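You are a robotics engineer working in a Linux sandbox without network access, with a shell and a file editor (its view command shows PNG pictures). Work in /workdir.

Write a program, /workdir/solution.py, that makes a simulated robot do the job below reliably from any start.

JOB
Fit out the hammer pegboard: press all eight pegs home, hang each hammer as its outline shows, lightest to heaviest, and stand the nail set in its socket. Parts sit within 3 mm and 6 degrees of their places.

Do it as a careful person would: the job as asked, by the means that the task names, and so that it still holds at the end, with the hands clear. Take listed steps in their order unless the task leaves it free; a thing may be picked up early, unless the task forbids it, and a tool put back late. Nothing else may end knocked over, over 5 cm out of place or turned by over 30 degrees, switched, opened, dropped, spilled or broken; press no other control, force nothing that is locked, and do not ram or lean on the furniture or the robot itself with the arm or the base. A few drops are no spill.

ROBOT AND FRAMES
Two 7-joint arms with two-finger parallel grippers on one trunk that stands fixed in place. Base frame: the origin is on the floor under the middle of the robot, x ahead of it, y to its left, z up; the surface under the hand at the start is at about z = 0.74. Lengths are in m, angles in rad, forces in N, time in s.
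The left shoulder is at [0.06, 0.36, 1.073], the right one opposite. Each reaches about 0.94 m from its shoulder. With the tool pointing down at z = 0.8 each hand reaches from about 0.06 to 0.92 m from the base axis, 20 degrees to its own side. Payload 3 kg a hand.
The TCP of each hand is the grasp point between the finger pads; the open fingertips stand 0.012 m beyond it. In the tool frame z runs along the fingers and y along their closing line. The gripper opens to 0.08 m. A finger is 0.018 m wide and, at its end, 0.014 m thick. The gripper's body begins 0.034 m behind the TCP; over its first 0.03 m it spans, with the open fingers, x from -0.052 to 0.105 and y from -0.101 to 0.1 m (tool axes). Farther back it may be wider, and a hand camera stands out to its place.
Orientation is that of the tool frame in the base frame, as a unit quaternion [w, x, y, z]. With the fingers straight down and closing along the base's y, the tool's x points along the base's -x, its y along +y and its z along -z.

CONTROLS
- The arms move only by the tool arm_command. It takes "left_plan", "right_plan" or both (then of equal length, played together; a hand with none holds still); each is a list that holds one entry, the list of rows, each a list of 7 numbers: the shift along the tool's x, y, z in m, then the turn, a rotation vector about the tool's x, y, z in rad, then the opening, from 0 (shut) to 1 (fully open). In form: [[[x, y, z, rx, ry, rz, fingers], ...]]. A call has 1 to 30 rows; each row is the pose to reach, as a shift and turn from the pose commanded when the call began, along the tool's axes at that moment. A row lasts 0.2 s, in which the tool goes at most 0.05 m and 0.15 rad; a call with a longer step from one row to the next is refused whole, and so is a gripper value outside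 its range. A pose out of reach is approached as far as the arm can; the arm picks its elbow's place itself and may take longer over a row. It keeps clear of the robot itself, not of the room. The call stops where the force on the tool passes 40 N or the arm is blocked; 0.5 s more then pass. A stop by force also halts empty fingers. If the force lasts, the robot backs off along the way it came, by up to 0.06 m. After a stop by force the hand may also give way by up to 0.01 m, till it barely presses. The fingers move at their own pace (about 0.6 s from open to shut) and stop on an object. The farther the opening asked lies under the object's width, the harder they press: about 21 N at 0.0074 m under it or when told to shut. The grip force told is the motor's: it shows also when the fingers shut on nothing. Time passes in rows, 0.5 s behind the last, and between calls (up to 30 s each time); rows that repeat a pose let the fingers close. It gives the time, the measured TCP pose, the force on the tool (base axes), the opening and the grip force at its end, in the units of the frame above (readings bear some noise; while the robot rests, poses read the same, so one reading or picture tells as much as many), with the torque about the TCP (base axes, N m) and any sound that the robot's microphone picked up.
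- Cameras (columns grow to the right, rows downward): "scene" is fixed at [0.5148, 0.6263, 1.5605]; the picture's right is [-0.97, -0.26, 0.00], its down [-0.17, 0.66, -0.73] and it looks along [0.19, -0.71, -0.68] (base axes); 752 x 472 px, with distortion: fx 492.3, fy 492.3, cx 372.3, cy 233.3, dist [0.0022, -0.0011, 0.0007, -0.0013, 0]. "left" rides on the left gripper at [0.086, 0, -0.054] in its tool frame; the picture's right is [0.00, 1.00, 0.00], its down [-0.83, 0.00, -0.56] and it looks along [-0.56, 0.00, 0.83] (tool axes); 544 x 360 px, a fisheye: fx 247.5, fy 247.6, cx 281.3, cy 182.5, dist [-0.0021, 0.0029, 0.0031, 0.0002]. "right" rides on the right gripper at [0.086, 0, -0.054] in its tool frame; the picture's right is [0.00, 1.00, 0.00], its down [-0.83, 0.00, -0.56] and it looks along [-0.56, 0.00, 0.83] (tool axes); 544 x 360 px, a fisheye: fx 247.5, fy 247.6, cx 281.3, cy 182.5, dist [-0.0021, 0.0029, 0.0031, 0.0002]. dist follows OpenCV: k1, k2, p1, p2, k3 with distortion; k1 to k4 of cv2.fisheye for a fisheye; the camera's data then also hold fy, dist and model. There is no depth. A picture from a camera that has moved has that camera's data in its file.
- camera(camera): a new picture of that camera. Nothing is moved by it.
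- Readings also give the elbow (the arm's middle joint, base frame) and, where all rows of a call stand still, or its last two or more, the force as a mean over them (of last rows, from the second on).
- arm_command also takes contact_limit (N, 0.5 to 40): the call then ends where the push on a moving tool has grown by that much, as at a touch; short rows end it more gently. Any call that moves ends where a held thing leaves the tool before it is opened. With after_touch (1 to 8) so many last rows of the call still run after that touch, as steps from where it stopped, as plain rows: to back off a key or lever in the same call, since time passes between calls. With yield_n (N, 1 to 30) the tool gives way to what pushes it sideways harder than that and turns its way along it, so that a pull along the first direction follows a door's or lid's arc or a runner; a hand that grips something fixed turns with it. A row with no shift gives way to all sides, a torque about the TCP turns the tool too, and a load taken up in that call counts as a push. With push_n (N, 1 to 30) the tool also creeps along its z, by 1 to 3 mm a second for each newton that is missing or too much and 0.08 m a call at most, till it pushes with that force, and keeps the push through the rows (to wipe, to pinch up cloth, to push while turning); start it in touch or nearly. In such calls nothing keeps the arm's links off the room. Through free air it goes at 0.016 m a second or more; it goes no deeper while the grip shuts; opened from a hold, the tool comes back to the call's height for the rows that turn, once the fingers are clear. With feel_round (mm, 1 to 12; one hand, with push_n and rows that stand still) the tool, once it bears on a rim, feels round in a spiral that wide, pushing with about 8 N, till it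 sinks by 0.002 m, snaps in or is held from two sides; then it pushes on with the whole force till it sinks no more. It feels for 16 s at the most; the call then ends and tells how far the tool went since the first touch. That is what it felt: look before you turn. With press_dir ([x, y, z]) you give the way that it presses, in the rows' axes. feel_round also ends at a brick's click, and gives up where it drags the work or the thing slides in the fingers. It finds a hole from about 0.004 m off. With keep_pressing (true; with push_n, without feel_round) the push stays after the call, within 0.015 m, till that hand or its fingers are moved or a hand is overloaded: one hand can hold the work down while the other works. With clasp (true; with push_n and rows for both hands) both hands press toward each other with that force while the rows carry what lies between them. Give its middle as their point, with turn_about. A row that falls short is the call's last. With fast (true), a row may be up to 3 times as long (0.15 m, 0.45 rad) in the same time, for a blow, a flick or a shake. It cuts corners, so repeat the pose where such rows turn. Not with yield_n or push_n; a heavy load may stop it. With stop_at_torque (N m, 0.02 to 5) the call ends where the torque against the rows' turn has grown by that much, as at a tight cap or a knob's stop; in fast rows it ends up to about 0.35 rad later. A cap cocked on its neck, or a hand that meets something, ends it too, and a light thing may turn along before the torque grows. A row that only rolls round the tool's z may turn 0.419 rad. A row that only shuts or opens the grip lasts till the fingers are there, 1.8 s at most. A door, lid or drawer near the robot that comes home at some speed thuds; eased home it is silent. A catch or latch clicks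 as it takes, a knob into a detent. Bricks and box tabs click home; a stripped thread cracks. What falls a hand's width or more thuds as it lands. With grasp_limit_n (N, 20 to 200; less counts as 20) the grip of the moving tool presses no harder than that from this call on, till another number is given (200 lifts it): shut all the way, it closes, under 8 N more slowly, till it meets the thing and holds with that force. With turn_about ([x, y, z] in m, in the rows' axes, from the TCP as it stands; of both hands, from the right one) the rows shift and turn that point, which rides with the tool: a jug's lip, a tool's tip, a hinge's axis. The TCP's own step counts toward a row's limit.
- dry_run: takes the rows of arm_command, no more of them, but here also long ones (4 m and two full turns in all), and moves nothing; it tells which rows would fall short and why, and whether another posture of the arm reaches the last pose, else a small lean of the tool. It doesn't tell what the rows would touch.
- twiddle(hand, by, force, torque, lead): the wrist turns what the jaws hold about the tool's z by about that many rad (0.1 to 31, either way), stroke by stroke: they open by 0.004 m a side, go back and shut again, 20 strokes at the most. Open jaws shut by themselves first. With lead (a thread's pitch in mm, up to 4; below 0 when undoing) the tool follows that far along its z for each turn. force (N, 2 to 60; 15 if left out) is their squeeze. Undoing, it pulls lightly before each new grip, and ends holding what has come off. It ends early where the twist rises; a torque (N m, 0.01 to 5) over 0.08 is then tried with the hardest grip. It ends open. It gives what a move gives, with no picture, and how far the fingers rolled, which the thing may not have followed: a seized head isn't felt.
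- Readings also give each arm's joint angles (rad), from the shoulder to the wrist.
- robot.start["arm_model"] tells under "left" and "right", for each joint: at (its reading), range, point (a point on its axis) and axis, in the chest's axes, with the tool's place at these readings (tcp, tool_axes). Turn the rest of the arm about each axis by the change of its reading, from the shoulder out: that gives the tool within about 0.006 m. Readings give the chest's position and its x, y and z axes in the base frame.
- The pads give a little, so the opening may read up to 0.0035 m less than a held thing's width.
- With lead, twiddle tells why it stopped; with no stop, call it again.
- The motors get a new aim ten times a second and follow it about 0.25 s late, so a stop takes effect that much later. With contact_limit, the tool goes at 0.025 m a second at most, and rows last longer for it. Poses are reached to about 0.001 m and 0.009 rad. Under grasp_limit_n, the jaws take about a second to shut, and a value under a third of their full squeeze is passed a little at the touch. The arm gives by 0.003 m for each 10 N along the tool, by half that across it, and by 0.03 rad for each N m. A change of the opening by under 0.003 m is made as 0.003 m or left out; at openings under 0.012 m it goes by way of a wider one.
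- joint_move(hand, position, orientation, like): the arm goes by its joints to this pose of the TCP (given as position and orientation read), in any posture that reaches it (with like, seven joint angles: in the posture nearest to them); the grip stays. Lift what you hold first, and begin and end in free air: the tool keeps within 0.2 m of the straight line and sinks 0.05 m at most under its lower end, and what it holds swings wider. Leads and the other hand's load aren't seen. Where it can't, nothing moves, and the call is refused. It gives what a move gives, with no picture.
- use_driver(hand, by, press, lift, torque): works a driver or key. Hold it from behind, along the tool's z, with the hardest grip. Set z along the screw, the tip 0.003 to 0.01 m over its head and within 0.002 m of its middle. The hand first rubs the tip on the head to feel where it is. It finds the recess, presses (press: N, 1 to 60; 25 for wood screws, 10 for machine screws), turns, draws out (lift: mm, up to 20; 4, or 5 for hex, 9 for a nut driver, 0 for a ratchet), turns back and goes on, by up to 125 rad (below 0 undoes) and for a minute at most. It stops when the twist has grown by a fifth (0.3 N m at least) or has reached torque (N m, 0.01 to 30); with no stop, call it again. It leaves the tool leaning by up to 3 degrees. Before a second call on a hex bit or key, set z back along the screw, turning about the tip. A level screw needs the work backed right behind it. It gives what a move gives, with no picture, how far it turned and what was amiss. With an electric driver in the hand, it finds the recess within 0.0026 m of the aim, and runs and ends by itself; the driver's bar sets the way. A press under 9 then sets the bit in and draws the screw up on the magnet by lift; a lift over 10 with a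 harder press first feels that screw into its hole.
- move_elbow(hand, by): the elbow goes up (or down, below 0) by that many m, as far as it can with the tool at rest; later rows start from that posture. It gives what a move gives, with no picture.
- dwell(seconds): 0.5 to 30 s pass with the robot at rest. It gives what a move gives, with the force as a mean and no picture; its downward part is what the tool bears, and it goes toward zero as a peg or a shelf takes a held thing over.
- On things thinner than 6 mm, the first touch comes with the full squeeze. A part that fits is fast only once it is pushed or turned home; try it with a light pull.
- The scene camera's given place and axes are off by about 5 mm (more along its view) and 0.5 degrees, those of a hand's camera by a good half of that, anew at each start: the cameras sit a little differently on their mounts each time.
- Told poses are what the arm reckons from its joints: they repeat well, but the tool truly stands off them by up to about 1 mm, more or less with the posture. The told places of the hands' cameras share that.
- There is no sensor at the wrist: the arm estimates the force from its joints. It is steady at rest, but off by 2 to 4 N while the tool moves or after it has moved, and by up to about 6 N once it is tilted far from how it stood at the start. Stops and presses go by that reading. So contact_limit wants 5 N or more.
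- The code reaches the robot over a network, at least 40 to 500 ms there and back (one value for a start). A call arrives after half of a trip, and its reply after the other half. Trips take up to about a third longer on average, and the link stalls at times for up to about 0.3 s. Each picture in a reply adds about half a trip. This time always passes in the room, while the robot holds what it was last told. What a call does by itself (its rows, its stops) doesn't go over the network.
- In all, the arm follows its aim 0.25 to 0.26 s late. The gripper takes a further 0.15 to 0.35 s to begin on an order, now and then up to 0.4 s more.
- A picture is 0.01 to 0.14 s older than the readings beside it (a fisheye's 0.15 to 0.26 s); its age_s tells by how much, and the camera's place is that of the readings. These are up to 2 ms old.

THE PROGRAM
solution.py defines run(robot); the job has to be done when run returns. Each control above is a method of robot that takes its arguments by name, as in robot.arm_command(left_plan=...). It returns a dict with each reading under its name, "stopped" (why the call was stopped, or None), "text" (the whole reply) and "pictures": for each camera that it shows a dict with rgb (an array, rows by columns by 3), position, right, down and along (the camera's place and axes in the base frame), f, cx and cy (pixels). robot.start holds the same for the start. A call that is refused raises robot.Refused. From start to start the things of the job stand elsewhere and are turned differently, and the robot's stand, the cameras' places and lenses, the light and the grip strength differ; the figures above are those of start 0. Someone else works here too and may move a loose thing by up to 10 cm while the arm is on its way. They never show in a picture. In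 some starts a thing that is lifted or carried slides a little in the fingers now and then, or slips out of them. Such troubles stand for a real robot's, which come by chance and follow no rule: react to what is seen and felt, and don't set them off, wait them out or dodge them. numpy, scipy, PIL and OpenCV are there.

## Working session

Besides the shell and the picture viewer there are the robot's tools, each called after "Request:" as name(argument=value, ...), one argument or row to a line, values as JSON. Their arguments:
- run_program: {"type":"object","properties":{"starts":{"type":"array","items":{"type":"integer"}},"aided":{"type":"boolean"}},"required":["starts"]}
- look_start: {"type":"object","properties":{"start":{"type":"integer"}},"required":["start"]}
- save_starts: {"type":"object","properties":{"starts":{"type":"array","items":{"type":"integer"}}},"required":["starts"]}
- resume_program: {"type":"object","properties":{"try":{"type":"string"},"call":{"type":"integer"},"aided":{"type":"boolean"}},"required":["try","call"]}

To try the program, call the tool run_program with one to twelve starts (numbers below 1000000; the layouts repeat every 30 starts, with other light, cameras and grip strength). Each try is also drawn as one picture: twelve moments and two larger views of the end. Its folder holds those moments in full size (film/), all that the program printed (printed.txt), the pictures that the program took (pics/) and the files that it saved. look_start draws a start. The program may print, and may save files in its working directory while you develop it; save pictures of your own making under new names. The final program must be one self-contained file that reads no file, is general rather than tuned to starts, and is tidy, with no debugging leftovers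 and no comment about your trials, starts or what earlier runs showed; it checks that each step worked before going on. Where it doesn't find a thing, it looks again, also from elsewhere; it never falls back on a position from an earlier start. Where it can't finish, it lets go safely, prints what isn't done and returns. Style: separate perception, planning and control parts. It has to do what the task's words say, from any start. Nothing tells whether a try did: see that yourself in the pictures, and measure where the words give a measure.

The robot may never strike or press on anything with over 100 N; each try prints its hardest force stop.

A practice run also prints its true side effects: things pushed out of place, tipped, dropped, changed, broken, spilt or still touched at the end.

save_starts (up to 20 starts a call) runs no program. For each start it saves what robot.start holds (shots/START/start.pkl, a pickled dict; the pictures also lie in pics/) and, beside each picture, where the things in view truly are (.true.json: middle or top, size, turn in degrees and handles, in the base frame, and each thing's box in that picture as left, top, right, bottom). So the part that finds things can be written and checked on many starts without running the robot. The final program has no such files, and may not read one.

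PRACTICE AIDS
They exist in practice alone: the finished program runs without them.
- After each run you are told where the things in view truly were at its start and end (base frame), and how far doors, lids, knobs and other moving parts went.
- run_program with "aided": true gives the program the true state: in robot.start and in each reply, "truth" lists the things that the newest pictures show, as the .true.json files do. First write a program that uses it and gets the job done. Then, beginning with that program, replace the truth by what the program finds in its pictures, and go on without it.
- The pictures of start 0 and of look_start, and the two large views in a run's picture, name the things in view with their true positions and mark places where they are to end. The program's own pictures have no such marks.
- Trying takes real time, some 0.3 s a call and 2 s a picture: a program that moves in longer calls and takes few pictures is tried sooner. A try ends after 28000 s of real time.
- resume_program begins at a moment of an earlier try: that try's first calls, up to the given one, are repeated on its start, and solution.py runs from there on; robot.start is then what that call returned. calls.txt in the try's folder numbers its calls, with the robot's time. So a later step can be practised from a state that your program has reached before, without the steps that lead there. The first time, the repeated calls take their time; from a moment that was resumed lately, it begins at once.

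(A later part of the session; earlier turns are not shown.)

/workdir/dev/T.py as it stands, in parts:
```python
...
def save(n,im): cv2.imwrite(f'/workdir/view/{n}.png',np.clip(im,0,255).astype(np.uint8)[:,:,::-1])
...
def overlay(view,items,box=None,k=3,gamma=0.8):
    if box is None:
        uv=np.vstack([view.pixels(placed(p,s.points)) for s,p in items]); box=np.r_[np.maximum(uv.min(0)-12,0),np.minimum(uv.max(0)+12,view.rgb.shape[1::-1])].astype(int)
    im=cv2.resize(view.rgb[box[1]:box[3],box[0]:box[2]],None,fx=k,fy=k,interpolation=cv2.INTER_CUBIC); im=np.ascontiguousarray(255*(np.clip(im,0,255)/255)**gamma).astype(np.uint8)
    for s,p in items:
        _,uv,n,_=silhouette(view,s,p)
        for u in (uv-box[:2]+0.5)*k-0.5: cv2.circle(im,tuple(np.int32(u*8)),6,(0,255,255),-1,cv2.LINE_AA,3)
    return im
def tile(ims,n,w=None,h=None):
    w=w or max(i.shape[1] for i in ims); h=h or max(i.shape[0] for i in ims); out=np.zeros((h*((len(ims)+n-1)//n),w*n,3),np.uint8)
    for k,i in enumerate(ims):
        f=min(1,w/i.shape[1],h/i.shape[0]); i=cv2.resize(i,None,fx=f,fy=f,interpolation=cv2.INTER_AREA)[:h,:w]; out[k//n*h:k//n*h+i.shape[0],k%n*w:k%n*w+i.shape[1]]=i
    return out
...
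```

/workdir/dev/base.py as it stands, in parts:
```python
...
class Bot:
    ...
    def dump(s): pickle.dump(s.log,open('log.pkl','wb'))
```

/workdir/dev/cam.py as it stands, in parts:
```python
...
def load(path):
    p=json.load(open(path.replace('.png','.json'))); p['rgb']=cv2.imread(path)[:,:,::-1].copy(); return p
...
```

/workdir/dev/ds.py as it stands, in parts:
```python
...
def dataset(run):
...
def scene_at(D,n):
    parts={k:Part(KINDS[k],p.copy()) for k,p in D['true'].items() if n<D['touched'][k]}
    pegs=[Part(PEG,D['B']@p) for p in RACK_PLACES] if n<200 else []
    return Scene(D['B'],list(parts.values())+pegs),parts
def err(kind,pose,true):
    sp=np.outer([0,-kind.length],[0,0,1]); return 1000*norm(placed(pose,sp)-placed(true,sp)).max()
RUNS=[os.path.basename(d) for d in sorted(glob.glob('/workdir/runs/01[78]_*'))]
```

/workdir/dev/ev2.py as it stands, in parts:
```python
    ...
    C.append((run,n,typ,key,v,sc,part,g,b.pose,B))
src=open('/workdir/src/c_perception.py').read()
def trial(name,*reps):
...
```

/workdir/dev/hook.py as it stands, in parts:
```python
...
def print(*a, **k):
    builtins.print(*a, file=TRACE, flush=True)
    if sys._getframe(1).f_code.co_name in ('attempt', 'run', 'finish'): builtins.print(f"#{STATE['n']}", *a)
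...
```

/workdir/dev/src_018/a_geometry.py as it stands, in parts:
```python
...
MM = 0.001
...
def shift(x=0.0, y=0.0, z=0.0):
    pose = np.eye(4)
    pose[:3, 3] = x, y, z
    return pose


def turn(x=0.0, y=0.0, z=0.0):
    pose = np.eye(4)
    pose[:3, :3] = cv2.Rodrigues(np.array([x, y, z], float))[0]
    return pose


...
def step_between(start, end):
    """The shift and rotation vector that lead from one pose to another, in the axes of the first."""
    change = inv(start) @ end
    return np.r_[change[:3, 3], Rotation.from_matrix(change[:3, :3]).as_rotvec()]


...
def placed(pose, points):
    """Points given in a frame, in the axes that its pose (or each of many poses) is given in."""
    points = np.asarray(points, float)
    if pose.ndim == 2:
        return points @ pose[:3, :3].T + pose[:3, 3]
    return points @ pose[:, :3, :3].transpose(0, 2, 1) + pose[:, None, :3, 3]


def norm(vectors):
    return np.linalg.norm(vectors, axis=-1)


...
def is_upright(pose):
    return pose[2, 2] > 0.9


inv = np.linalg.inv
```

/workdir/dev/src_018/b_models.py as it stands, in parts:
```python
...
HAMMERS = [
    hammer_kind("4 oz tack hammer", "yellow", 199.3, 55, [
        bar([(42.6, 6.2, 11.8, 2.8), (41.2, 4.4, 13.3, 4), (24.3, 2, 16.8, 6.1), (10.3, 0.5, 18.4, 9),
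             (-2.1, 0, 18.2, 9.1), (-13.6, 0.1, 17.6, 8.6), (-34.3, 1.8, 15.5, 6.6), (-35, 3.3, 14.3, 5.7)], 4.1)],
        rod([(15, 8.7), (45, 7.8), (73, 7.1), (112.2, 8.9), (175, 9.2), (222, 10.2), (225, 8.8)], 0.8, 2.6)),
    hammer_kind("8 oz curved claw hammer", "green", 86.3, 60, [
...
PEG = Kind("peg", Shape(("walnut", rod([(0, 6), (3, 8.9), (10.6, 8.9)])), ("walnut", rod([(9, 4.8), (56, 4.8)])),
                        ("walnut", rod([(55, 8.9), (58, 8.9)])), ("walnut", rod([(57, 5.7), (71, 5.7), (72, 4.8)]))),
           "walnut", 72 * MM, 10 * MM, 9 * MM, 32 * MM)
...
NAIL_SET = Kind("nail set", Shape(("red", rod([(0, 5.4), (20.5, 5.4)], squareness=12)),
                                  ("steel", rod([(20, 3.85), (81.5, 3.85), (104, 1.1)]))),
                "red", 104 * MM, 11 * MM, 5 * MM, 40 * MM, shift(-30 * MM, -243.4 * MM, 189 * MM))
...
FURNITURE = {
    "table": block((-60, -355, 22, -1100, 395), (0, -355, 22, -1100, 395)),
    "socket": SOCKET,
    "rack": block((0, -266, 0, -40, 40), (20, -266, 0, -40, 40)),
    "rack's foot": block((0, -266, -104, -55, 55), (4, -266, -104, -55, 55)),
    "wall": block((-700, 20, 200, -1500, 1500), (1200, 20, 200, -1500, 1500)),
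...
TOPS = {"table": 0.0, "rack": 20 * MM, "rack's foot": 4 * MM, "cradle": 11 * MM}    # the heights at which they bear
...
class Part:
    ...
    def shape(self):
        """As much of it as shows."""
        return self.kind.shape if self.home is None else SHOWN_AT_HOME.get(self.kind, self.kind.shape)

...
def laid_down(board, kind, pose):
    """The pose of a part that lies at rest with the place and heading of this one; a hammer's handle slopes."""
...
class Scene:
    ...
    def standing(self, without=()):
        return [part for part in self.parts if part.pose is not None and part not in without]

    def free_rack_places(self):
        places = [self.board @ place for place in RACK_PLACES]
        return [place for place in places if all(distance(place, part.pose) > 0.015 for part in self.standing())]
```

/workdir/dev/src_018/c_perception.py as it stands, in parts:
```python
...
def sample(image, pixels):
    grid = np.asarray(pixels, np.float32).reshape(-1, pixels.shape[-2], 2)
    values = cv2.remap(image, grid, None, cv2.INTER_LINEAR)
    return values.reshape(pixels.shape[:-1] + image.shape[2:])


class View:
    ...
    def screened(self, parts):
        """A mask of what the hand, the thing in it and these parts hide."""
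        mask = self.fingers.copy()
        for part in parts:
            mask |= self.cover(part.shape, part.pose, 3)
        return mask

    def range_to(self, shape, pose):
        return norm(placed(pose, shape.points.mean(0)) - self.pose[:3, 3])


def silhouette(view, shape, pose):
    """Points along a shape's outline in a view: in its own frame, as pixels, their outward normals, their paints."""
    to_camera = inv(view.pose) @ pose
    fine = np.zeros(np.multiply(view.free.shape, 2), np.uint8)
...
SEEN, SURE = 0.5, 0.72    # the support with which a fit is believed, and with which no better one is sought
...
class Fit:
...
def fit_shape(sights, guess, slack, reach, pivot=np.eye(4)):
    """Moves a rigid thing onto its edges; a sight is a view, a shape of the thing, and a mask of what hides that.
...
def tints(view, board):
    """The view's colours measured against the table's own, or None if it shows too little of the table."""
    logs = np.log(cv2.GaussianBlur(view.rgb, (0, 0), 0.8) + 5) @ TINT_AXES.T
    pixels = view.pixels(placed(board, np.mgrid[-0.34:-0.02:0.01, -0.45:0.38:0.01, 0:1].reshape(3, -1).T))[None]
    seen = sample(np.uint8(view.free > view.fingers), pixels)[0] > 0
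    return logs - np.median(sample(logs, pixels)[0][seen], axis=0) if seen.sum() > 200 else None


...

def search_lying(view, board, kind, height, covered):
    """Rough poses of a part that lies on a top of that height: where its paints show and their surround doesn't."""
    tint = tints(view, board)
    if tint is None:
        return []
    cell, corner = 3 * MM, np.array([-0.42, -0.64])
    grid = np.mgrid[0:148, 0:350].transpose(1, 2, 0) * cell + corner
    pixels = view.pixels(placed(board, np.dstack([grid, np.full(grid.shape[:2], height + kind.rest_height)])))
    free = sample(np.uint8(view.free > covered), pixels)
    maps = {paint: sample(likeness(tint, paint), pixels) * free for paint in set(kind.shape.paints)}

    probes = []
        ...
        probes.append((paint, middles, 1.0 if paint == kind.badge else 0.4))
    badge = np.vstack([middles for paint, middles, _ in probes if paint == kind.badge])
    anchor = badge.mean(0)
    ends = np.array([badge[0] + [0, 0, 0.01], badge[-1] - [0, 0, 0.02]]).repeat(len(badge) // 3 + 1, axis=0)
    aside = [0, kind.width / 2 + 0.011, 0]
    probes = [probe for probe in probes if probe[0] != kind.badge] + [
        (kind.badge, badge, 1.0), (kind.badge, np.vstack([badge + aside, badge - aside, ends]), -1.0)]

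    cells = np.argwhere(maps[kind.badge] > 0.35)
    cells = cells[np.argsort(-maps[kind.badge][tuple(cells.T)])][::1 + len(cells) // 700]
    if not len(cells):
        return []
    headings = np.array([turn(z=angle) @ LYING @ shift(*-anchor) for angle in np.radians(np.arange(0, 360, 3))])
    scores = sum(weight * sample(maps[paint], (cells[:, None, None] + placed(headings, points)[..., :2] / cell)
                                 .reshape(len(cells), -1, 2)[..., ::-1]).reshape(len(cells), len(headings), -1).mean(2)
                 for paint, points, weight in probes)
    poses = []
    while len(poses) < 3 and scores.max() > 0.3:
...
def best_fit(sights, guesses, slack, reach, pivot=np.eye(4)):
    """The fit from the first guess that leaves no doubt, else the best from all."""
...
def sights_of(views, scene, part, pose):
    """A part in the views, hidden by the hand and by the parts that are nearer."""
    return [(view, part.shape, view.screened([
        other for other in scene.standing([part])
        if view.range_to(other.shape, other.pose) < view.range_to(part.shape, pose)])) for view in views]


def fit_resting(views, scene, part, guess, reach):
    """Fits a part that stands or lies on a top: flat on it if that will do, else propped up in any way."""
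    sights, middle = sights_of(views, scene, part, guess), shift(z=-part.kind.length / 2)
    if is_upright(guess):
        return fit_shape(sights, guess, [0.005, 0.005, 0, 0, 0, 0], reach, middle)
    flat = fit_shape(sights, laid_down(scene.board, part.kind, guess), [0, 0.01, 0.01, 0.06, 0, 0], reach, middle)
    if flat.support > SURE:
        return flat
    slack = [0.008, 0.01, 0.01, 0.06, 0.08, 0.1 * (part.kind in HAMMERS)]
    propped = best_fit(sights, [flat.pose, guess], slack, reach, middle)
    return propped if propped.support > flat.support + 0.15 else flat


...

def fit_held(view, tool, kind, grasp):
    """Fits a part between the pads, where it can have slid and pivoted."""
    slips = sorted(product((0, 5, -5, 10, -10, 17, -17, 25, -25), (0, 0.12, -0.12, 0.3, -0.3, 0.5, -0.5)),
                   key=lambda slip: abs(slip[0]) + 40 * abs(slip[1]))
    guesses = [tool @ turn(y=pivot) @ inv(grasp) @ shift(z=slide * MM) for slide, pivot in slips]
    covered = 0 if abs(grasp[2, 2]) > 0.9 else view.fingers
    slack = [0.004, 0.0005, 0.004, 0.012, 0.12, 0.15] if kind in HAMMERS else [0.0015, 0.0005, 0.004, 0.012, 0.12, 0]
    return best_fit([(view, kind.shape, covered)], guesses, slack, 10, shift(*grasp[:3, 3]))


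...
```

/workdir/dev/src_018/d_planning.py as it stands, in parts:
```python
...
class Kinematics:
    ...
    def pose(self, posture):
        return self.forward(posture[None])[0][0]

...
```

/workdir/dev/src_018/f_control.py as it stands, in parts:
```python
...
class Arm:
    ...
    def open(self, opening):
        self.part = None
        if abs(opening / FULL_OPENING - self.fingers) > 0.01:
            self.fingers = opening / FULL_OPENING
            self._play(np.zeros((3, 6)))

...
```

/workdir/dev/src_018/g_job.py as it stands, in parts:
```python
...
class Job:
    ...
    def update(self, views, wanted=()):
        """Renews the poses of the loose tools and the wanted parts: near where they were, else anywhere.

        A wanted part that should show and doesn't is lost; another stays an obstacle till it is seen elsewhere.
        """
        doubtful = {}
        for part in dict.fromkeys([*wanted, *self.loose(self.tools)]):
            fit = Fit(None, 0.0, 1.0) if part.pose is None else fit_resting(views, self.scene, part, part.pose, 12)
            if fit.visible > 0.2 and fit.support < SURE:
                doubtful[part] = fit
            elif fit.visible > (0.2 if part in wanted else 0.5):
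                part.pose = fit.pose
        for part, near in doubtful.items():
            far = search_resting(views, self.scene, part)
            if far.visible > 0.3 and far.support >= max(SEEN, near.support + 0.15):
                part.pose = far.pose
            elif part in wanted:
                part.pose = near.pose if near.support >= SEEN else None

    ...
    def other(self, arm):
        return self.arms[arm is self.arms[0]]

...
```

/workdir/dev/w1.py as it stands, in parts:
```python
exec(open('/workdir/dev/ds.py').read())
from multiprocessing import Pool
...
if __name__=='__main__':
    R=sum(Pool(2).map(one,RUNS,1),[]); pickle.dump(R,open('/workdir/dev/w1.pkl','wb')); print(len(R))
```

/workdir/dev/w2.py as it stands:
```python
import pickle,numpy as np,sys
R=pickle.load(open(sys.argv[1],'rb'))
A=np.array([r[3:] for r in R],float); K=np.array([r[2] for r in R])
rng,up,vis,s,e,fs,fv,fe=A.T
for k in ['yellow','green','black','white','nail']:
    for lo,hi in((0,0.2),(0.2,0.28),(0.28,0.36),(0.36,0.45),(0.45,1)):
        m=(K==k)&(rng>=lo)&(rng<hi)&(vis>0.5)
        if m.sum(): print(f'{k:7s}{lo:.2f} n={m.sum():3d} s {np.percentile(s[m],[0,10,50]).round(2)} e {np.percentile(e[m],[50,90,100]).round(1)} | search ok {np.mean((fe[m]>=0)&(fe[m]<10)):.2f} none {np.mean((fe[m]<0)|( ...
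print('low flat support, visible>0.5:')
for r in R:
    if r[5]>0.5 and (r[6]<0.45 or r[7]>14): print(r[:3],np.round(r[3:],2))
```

```bash
cd /workdir && cat > dev/w3.py <<'E'
exec(open('/workdir/dev/ds.py').read())
R=pickle.load(open('/workdir/dev/w1.pkl','rb'))
bad=[r for r in R if r[3]<0.25 and r[5]>0.5 and not(0<=r[10]<10 and r[8]>0.6)]
print(len(bad)); cache={}; ims=[]
for r in bad[::3]:
    if r[0] not in cache: cache={r[0]:dataset(r[0])}
    D=cache[r[0]]; v=D['V'][r[1]]; sc,parts=scene_at(D,r[1]); p=parts[r[2]]
    cov=v.screened([o for o in sc.standing([p]) if o.kind is p.kind])
    g=search_lying(v,sc.board,p.kind,0,cov)
    print(r[:3],np.round(r[3:],2),[ (step_between(p.pose,x)*U)[[1,2,3]].round(0) for x in g])
    im=overlay(v,[(p.shape,x) for x in g[:1]],box=[0,0,544,360],k=1); cv2.putText(im,f'{r[1]} {r[2]}',(10,20),0,0.6,(255,0,0),2); ims.append(im)
save('a',tile(ims[:12],3))
E
python3 dev/w3.py
```

```text
91
('017_start130', 123, 'yellow') [ 0.25  0.71  0.54  0.85  2.48  0.51  0.65 31.8 ] [array([-1., 36.,  1.]), array([  31., -275., -170.])]
('017_start130', 290, 'green') [ 0.16  0.77  0.57  0.83  3.82  0.46  0.57 23.59] [array([17., 13., -8.]), array([  62., -316., -161.]), array([-177., -120.,   85.])]
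('017_start212', 192, 'yellow') [ 0.21  0.89  0.84  0.75  1.44  0.81  0.88 28.63] [array([-3., -7.,  0.]), array([  -6., -338., -180.])]
('017_start334', 262, 'green') [ 0.16  0.78  0.59  0.86  2.32  0.42  0.59 17.6 ] [array([10., 11., -5.]), array([  21., -349., -173.]), array([-188., -147.,   85.])]
('017_start467', 150, 'yellow') [ 0.25  0.7   1.    0.76  2.03  0.69  1.   12.13] [array([-5., -7., -0.]), array([ -15., -341.,  177.])]
('017_start467', 253, 'white') [  0.23   0.74   1.     0.88   1.89   0.66   0.38 359.  ] [array([14., -7., -4.]), array([ -10., -361.,  176.]), array([-179., -313.,  -82.])]
('017_start588', 253, 'white') [  0.19   0.83   0.57   0.82   1.6    0.57   0.38 664.42] [array([-630.,  173.,   88.]), array([-281.,  132., -101.]), array([73., 94., 79.])]
('017_start656', 433, 'nail') [  0.14   0.87   1.     0.92   0.75   0.35   1.   203.23] [array([-4., 13., -0.]), array([ -4.,  -7., 180.]), array([-122.,   30., -159.])]
('018_start1020', 307, 'black') [ 0.2   0.85  0.88  0.84  1.63  0.5   0.8  33.37] [array([-5.,  3., -0.]), array([-27.,  -9.,  48.]), array([-151.,   -5.,   90.])]
('018_start10214', 204, 'yellow') [ 0.25  0.77  1.    0.7   2.7   0.68  1.   31.33] [array([ 4., -4., -3.]), array([ -15., -335.,  177.])]
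('018_start10214', 235, 'green') [ 0.22  0.75  0.75  0.8   2.03  0.3   0.81 32.42] [array([-11.,  32.,   3.])]
('018_start11236', 68, 'white') [ 0.23  0.74  0.55  0.76  1.62  0.61  0.6  14.62] [array([13., 13., -4.]), array([-853., -393.,   86.]), array([-495., -418.,  -94.])]
('018_start11236', 204, 'white') [  0.25   0.76   0.97   0.87   3.04   0.69   0.33 366.78] [array([ 9., -7., -1.]), array([   9., -366., -178.]), array([ -94., -133.,   44.])]
('018_start11236', 265, 'nail') [ 0.21  0.74  0.62  0.95  1.32  0.86  0.66 15.03] [array([-12.,  -6.,  -3.]), array([ -12.,  -19., -171.]), array([-17., -15.,  96.])]
('018_start2041', 93, 'white') [ 0.21  0.81  0.5   0.96  1.43  0.88  0.42 12.16] [array([  9., -11.,  -3.]), array([  -2., -366., -180.]), array([-330., -273.,  -93.])]
('018_start2041', 309, 'black') [  0.16   0.82   0.56   0.91   3.18   0.33   0.95 265.68] [array([-30.,  -4.,  53.]), array([ -4., -13., -82.]), array([-193.,  -63.,  104.])]
('018_start3063', 72, 'yellow') [ 0.22  0.78  0.52  0.77  2.79  0.49  0.61 26.1 ] [array([-5., 28.,  2.]), array([  25., -278., -172.])]
('018_start3063', 267, 'green') [0.16 0.99 0.84 0.89 2.16 0.47 0.84 5.64] [array([ 7., -2., -4.]), array([ -15., -329.,  176.])]
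('018_start3063', 316, 'black') [0.15 0.99 0.9  0.93 2.9  0.57 0.89 4.43] [array([ 0., -5.,  2.]), array([26., -6., 35.]), array([-35., -31.,  86.])]
('018_start4085', 235, 'green') [ 0.2   0.79  0.88  0.91  2.17  0.59  0.9  13.96] [array([-9.,  1.,  2.]), array([ -23., -345.,  173.])]
('018_start5107', 73, 'yellow') [ 0.23  0.76  0.54  0.66  3.43  0.47  0.6  27.5 ] [array([-10.,  27.,   5.]), array([  26., -278., -172.])]
('018_start6128', 146, 'white') [ 0.24  0.7   0.74  0.79  1.61  0.63  0.77 10.44] [array([13.,  9., -5.]), array([-354.,   90., -101.]), array([399.,  89., -92.])]
('018_start6128', 296, 'white') [  0.2    0.83   0.58   0.83   1.72   0.62   0.74 164.43] [array([ 229., -113.,  166.]), array([298., 250.,  -8.]), array([155.,  40.,  -2.])]
('018_start7149', 175, 'yellow') [ 0.21  0.9   0.51  0.74  1.79  0.74  0.56 18.52] [array([ 0., -5., -1.]), array([  -7., -339.,  179.])]
('018_start7149', 289, 'green') [0.19 0.98 0.71 0.82 2.24 0.46 0.7  9.59] [array([-1., -9.,  4.]), array([  13., -320., -179.])]
('018_start7149', 331, 'green') [ 0.17  1.    0.87  0.84  2.42  0.22  0.85 19.12] [array([ 9., -5.,  1.]), array([  14., -377., -179.])]
('018_start7149', 359, 'green') [ 0.16  0.99  0.89  0.89  2.04  0.62  0.87 12.49] [array([ 4., -5., -2.]), array([  -9., -344.,  178.])]
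('018_start8171', 115, 'yellow') [ 0.19  0.91  0.54  0.92  1.96  0.39  0.62 34.57] [array([-1., 35.,  2.])]
('018_start8171', 278, 'black') [0.18 0.91 0.83 0.8  4.76 0.37 0.86 7.12] [array([-7.,  4.,  0.]), array([10., -4., 30.]), array([  -7., -366., -180.])]
('018_start9193', 268, 'green') [0.15 1.   0.84 0.89 1.59 0.5  0.84 6.69] [array([ 2., -4., -2.]), array([ -11., -328.,  178.])]
('018_start9193', 328, 'white') [0.15 0.99 0.82 0.94 2.29 0.4  0.81 7.51] [array([10., -6., -4.]), array([ -18., -360.,  176.]), array([-25., -64.,  56.])]
```

View /workdir/view/a.png

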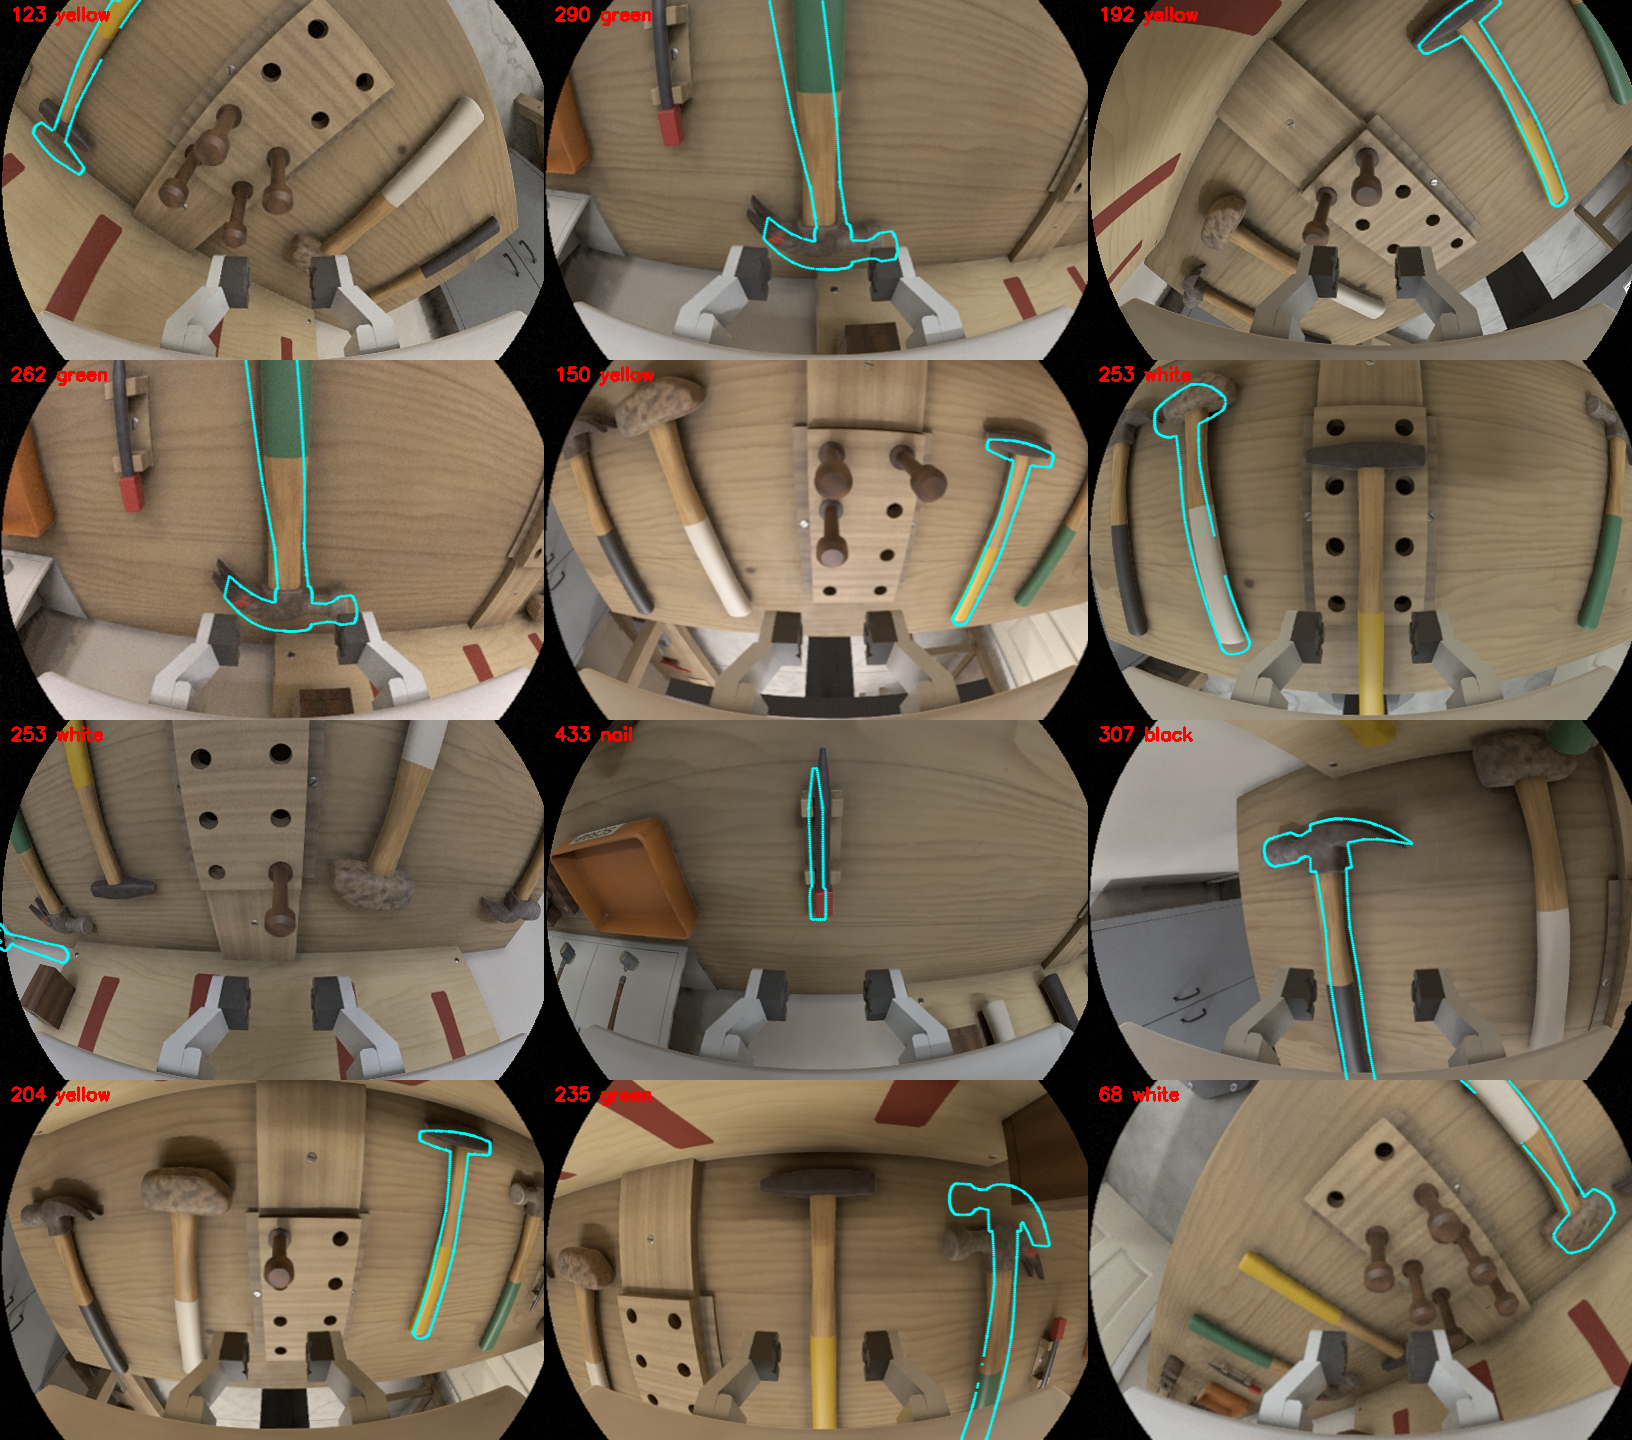

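```bash
cd /workdir && python3 - <<'E'
import re
p='src/c_perception.py'; s=open(p).read()
a=s.index('def fit_resting('); b=s.index('def fit_held(')
s=s[:a]+'''NUDGES = np.array([shift(0, across * MM, along * MM) @ turn(x=angle) for along in range(-36, 37, 3)
                   for across in range(-16, 17, 2) for angle in np.radians(np.arange(-9, 9.1, 1.5))])


def nudged(view, shape, covered, rough):
    """The pose near a rough one of a lying part at which the most of its outline runs along edges."""
    points, _, normals, _ = silhouette(view, shape, rough)
    every = slice(None, None, 1 + len(points) // 70)
    middle = shift(z=shape.points[:, 2].min() / 2)
    poses = rough @ middle @ NUDGES @ inv(middle)
    pixels, width = view.pixels(placed(poses, points[every])), max(1.5, view.size_of(2 * MM, shape, rough))
    blurred, free = cv2.GaussianBlur(view.colour, (0, 0), width / 2), np.uint8(view.free > covered)
    inner, outer = (sample(blurred, pixels + side * width * normals[every]) for side in (-1, 1))
    change = norm(outer - inner) / ((outer + inner)[..., 0] / 2 + 15)
    return poses[np.argmax(((np.sqrt(np.minimum(change, 0.5)) - 0.3) * sample(free, pixels)).sum(1))]


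def fit_resting(views, scene, part, guess):
    """Fits a part that stands or lies on a top; a near view can also tell how one is propped up."""
    sights, middle = sights_of(views, scene, part, guess), shift(z=-part.kind.length / 2)
    reach = np.clip(max(view.size_of(8 * MM, part.shape, guess) for view in views), 4, 12)
    if is_upright(guess):
        return fit_shape(sights, guess, [0.005, 0.005, 0, 0, 0, 0], reach, middle)
    flat = fit_shape(sights, laid_down(scene.board, part.kind, guess), [0, 0.01, 0.01, 0.06, 0, 0], reach, middle)
    if flat.support > SURE or flat.visible < 0.5 or reach < 8:
        return flat
    slack = [0.008, 0.01, 0.01, 0.06, 0.08, 0.1 * (part.kind in HAMMERS)]
    propped = best_fit(sights, [flat.pose, guess], slack, reach, middle)
    return propped if propped.support > max(flat.support + 0.15, SURE) else flat


def search_resting(views, scene, part):
    """The best fit of a part that may be anywhere on the bench."""
    others, board = scene.standing([part]), scene.board
    guesses = scene.free_rack_places() if part.kind is PEG else []
    for view, top in product(views, ["table", "rack"] + ["cradle"] * (part.kind is NAIL_SET)):
        covered = view.screened(other for other in others if other.kind is part.kind or other.home is not None)
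        for rough in search_lying(view, board, part.kind, top, covered):
            guesses.append(nudged(*sights_of([view], scene, part, rough)[0], rough))
    fits = [fit_resting(views, scene, part, guess) for guess in guesses]
    return max(fits, key=lambda fit: fit.support * (fit.visible > 0.4), default=Fit(None, 0.0, 0.0))


'''+s[b:]
s=s.replace('''        return norm(placed(pose, shape.points.mean(0)) - self.pose[:3, 3])
''','''        return norm(placed(pose, shape.points.mean(0)) - self.pose[:3, 3])

    def size_of(self, length, shape, pose):
        """How many pixels a length takes up where this shape is."""
        return length * self.focus[0] / self.range_to(shape, pose)
''')
s=s.replace('''def search_lying(view, board, kind, height, covered):
    """Rough poses of a part that lies on a top of that height: where its paints show and their surround doesn't."""
    tint = tints(view, board)
''','''def search_lying(view, board, kind, top, covered):
    """Rough poses of a part that lies on this top: where its paints show and their surround doesn't."""
    tint, height = tints(view, board), TOPS[top]
''')
s=s.replace('''    cells = np.argwhere(maps[kind.badge] > 0.35)
''','''    edges = FURNITURE[top][0, :, :2]
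    over = ((grid > edges.min(0) - kind.length / 3) & (grid < edges.max(0) + kind.length / 3)).all(2)
    cells = np.argwhere((maps[kind.badge] > 0.35) & over)
''')
open(p,'w').write(s)
p='src/g_job.py'; s=open(p).read()
s=s.replace("fit_resting(views, self.scene, part, part.pose, 12)","fit_resting(views, self.scene, part, part.pose)")
open(p,'w').write(s)
E
cat > dev/w1.py <<'E'
exec(open('/workdir/dev/ds.py').read())
from multiprocessing import Pool
K=int(sys.argv[1])
def one(run):
    D=dataset(run); out=[]; c=0
    for n in sorted(set(D['table']+sum(D['first'],[]))):
        v=D['V'][n]; sc,parts=scene_at(D,n)
        for k,p in parts.items():
            t=p.pose.copy()
            flat=fit_resting([v],sc,p,t)
            if flat.visible<0.5: continue
            rng=v.range_to(p.shape,t); up=(v.pose[2,3]-t[2,3])/rng
            c+=1
            if rng>0.2 and c%K: continue
            far=search_resting([v],sc,p)
            out.append((run,n,k,rng,up,flat.visible,flat.support,err(p.kind,flat.pose,t),far.support,far.visible,-1 if far.pose is None else err(p.kind,far.pose,t)))
    return out
if __name__=='__main__':
    R=sum(Pool(2).map(one,RUNS,1),[]); pickle.dump(R,open('/workdir/dev/w1.pkl','wb')); print(len(R))
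E
export OMP_NUM_THREADS=1 OPENBLAS_NUM_THREADS=1; time python3 dev/w1.py 3; python3 dev/w2.py dev/w1.pkl
```

```text
437
yellow 0.00 n= 20 s [0.87 0.92 0.97] e [1.8 2.8 3.6] | search ok 1.00 none 0.00 false 0.00 maxfalse 0.00
yellow 0.20 n= 32 s [0.67 0.74 0.81] e [2.  3.7 4.3] | search ok 0.84 none 0.00 false 0.16 maxfalse 0.89
yellow 0.28 n= 22 s [0.73 0.86 0.95] e [2.1 3.2 4.5] | search ok 1.00 none 0.00 false 0.00 maxfalse 0.00
yellow 0.45 n= 18 s [0.8  0.83 0.92] e [4.3 5.9 6.9] | search ok 1.00 none 0.00 false 0.00 maxfalse 0.00
green  0.00 n= 26 s [0.8  0.83 0.86] e [2.2 3.4 4.4] | search ok 0.88 none 0.00 false 0.12 maxfalse 0.74
green  0.20 n=  5 s [0.83 0.85 0.88] e [1.8 3.9 4.9] | search ok 1.00 none 0.00 false 0.00 maxfalse 0.00
green  0.28 n= 15 s [0.55 0.58 0.73] e [2.9 6.5 8.2] | search ok 0.93 none 0.00 false 0.07 maxfalse 0.65
green  0.36 n= 24 s [0.53 0.59 0.69] e [3.2 6.5 7.2] | search ok 0.75 none 0.00 false 0.25 maxfalse 0.75
green  0.45 n= 20 s [0.6  0.61 0.68] e [ 5.   8.8 10.2] | search ok 0.85 none 0.00 false 0.15 maxfalse 0.73
black  0.00 n= 22 s [0.8  0.84 0.91] e [2.6 3.6 4.8] | search ok 0.95 none 0.05 false 0.00 maxfalse 0.33
black  0.28 n= 11 s [0.63 0.65 0.77] e [2.6 3.7 6.6] | search ok 0.73 none 0.00 false 0.27 maxfalse 0.64
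black  0.36 n= 16 s [0.54 0.62 0.76] e [5.5 7.1 8.9] | search ok 0.56 none 0.31 false 0.12 maxfalse 0.57
black  0.45 n= 18 s [0.83 0.85 0.89] e [2.8 6.8 7.3] | search ok 1.00 none 0.00 false 0.00 maxfalse 0.00
white  0.00 n= 28 s [0.71 0.81 0.89] e [2.  2.9 5.4] | search ok 0.79 none 0.07 false 0.14 maxfalse 0.75
white  0.20 n= 43 s [0.73 0.8  0.88] e [2.  3.2 5.1] | search ok 0.93 none 0.05 false 0.02 maxfalse 0.60
white  0.28 n= 17 s [0.79 0.8  0.85] e [1.8 2.9 3.2] | search ok 1.00 none 0.00 false 0.00 maxfalse 0.00
white  0.36 n= 18 s [0.68 0.73 0.84] e [2.9 4.2 4.5] | search ok 1.00 none 0.00 false 0.00 maxfalse 0.00
white  0.45 n= 18 s [0.53 0.59 0.69] e [ 5.7  7.5 10.5] | search ok 0.89 none 0.00 false 0.11 maxfalse 0.70
nail   0.00 n= 40 s [0.77 0.86 0.92] e [1.3 1.9 2.1] | search ok 0.97 none 0.00 false 0.03 maxfalse 0.86
nail   0.20 n=  4 s [0.89 0.9  0.91] e [1.3 2.4 2.8] | search ok 1.00 none 0.00 false 0.00 maxfalse 0.00
nail   0.28 n=  5 s [0.88 0.88 0.88] e [2.4 3.2 3.3] | search ok 0.80 none 0.00 false 0.20 maxfalse 0.90
nail   0.36 n= 10 s [0.9  0.9  0.93] e [3.6 5.6 6.3] | search ok 0.00 none 0.00 false 1.00 maxfalse 1.00
nail   0.45 n=  5 s [0.89 0.91 0.94] e [6.6 8.6 9.6] | search ok 0.20 none 0.00 false 0.80 maxfalse 1.00
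low flat support, visible>0.5:
real	3m26.915s
user	6m23.482s
sys	0m9.759s
```

```bash
cd /workdir && cat > dev/w3.py <<'E'
exec(open('/workdir/dev/ds.py').read())
R=pickle.load(open('/workdir/dev/w1.pkl','rb'))
bad=[r for r in R if r[3]<0.3 and r[5]>0.5 and not(0<=r[10]<10 and r[8]>0.6)]
print(len(bad)); cache={}; ims=[]
for r in bad:
    if r[0] not in cache: cache={r[0]:dataset(r[0])}
    D=cache[r[0]]; v=D['V'][r[1]]; sc,parts=scene_at(D,r[1]); p=parts[r[2]]
    cov=v.screened([o for o in sc.standing([p]) if o.kind is p.kind])
    g=search_lying(v,sc.board,p.kind,'table',cov)[:1]; g+=[nudged(*sights_of([v],sc,p,x)[0],x) for x in g]
    f=search_resting([v],sc,p)
    print(r[:3],np.round(r[3:],2),[ (step_between(p.pose,x)*U)[[1,2,3]].round(0) for x in g],(step_between(p.pose,f.pose)*U).round(0) if f.pose is not None else '')
    im=overlay(v,[(p.shape,x) for x in [f.pose] if x is not None],box=[0,0,544,360],k=1); cv2.putText(im,f'{r[1]} {r[2]}',(10,20),0,0.6,(255,0,0),2); ims.append(im)
save('a',tile(ims[::2][:12],3))
E
python3 dev/w3.py
```

```text
21
('017_start212', 283, 'green') [ 0.2   0.66  0.65  0.85  2.25  0.61  0.71 17.69] [array([-1.,  2.,  0.]), array([ 1., 23.,  0.])] [-1. -0. 18.  0. -0.  0.]
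('017_start467', 125, 'yellow') [0.19 0.9  0.51 0.87 1.41 0.6  0.52 7.61] [array([-2., 44.,  3.]), array([-1.,  8.,  1.])] [-1.  0.  8. -0. -0. -0.]
('017_start588', 253, 'white') [ 0.19  0.83  0.57  0.82  1.6   0.31  0.54 22.99] [array([-630.,  173.,   88.]), array([-625.,  195.,   82.])] [ -1. -11.  -1.  -3.  -0.   0.]
('017_start656', 96, 'yellow') [ 0.28  0.66  1.    0.8   2.79  0.83  1.   11.19] [array([ 0.,  1., -1.]), array([-1., -2.,  0.])] [-3.  2. -5. -2. -3.  2.]
('017_start656', 174, 'white') [  0.27   0.69   0.79   0.91   2.03   0.36   0.57 537.16] [array([-426., -307.,   94.]), array([-456., -308.,   91.])] [  -7. -440. -308.   66.   -0.   -1.]
('018_start1020', 150, 'yellow') [ 0.23  0.77  0.74  0.78  2.16  0.82  0.75 10.57] [array([-5.,  2.,  3.]), array([ 1., -0., -0.])] [-3.  3. -2. -2. -3.  2.]
('018_start1020', 269, 'green') [ 0.19  0.66  0.66  0.83  2.14  0.74  0.69 11.26] [array([-3.,  3.,  3.]), array([ 1.,  9., -0.])] [-1.  1. 11.  0. -0.  0.]
('018_start12259', 73, 'yellow') [ 0.26  0.67  0.74  0.88  2.17  0.89  0.72 12.77] [array([-11.,   3.,   5.]), array([0., 1., 1.])] [-5.  1. -3. -1. -4.  2.]
('018_start12259', 235, 'nail') [ 0.3   0.51  0.85  0.89  2.26  0.9   0.9  19.24] [array([329., 155.,  90.]), array([314., 143.,  90.])] [ 11. -15.  -5.   0.   0.  -0.]
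('018_start2041', 309, 'black') [  0.16   0.82   0.56   0.91   3.18   0.33   0.99 256.45] [array([-30.,  -4.,  53.]), array([-42.,   5.,  58.])] [  -1. -219.  -62.  103.   -0.   -0.]
('018_start3063', 148, 'yellow') [ 0.22  0.8   0.75  0.82  3.07  0.83  0.77 10.05] [array([-2.,  0.,  2.]), array([ 2., -3., -1.])] [-1.  1. -2. -2. -2.  1.]
('018_start3063', 313, 'white') [  0.18   0.86   0.71   0.81   2.05   0.59   0.84 153.07] [array([114.,  33.,   8.]), array([122.,  37.,   5.])] [ -1. 119.  36.   7.  -0.  -0.]
('018_start4085', 72, 'yellow') [ 0.25  0.7   0.61  0.85  1.63  0.89  0.6  13.17] [array([ 0.,  3., -1.]), array([-1., -0.,  1.])] [-4.  1. -3. -2. -4.  2.]
('018_start4085', 289, 'green') [ 0.19  0.67  0.67  0.84  0.92  0.54  0.78 28.  ] [array([ 1.,  5., -1.]), array([-2., 29.,  1.])] [-1. -0. 28.  0. -0. -0.]
('018_start4085', 331, 'white') [  0.18   0.86   0.78   0.92   2.05   0.47   0.92 182.41] [array([172., -48., -14.]), array([177., -43., -15.])] [ -2. 177. -42. -16.  -0.   0.]
('018_start6128', 296, 'white') [  0.2    0.83   0.58   0.83   1.72   0.58   0.78 166.75] [array([ 229., -113.,  166.]), array([ 260., -135.,  175.])] [ -0. 154.  65.  -1.  -0.   0.]
('018_start6128', 299, 'white') [  0.24   0.63   0.73   0.77   1.68   0.6    0.9  167.89] [array([152.,  61.,  -2.]), array([156.,  64.,  -2.])] [ -0. 156.  62.  -2.  -0.   0.]
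('018_start7149', 317, 'nail') [ 0.19  0.83  1.    0.87  1.24  0.86  1.   34.9 ] [array([-9., -5., -0.]), array([-5., -5., -0.])] [ 31. -15.  -6.   2.   5.   0.]
('018_start8171', 167, 'white') [ 0.2   0.72  0.51  0.71  5.4   0.65  0.47 13.72] [array([-689., -104.,   99.]), array([-719., -132.,  108.])] [ -2.  -0. -13.   1.  -0.   0.]
('018_start8171', 278, 'white') [ 0.19  0.87  0.94  0.94  1.63  0.75  0.9  25.78] [array([ 1., -8.,  0.]), array([1., 4., 0.])] [-23.  11.  -5.  -2.  -4.  17.]
('018_start9193', 299, 'white') [  0.24   0.64   0.79   0.84   1.48   0.49   0.64 438.53] [array([196., 273.,   8.]), array([183., 233.,  17.])] [  -2.  249.  -68. -163.   -0.    3.]
```

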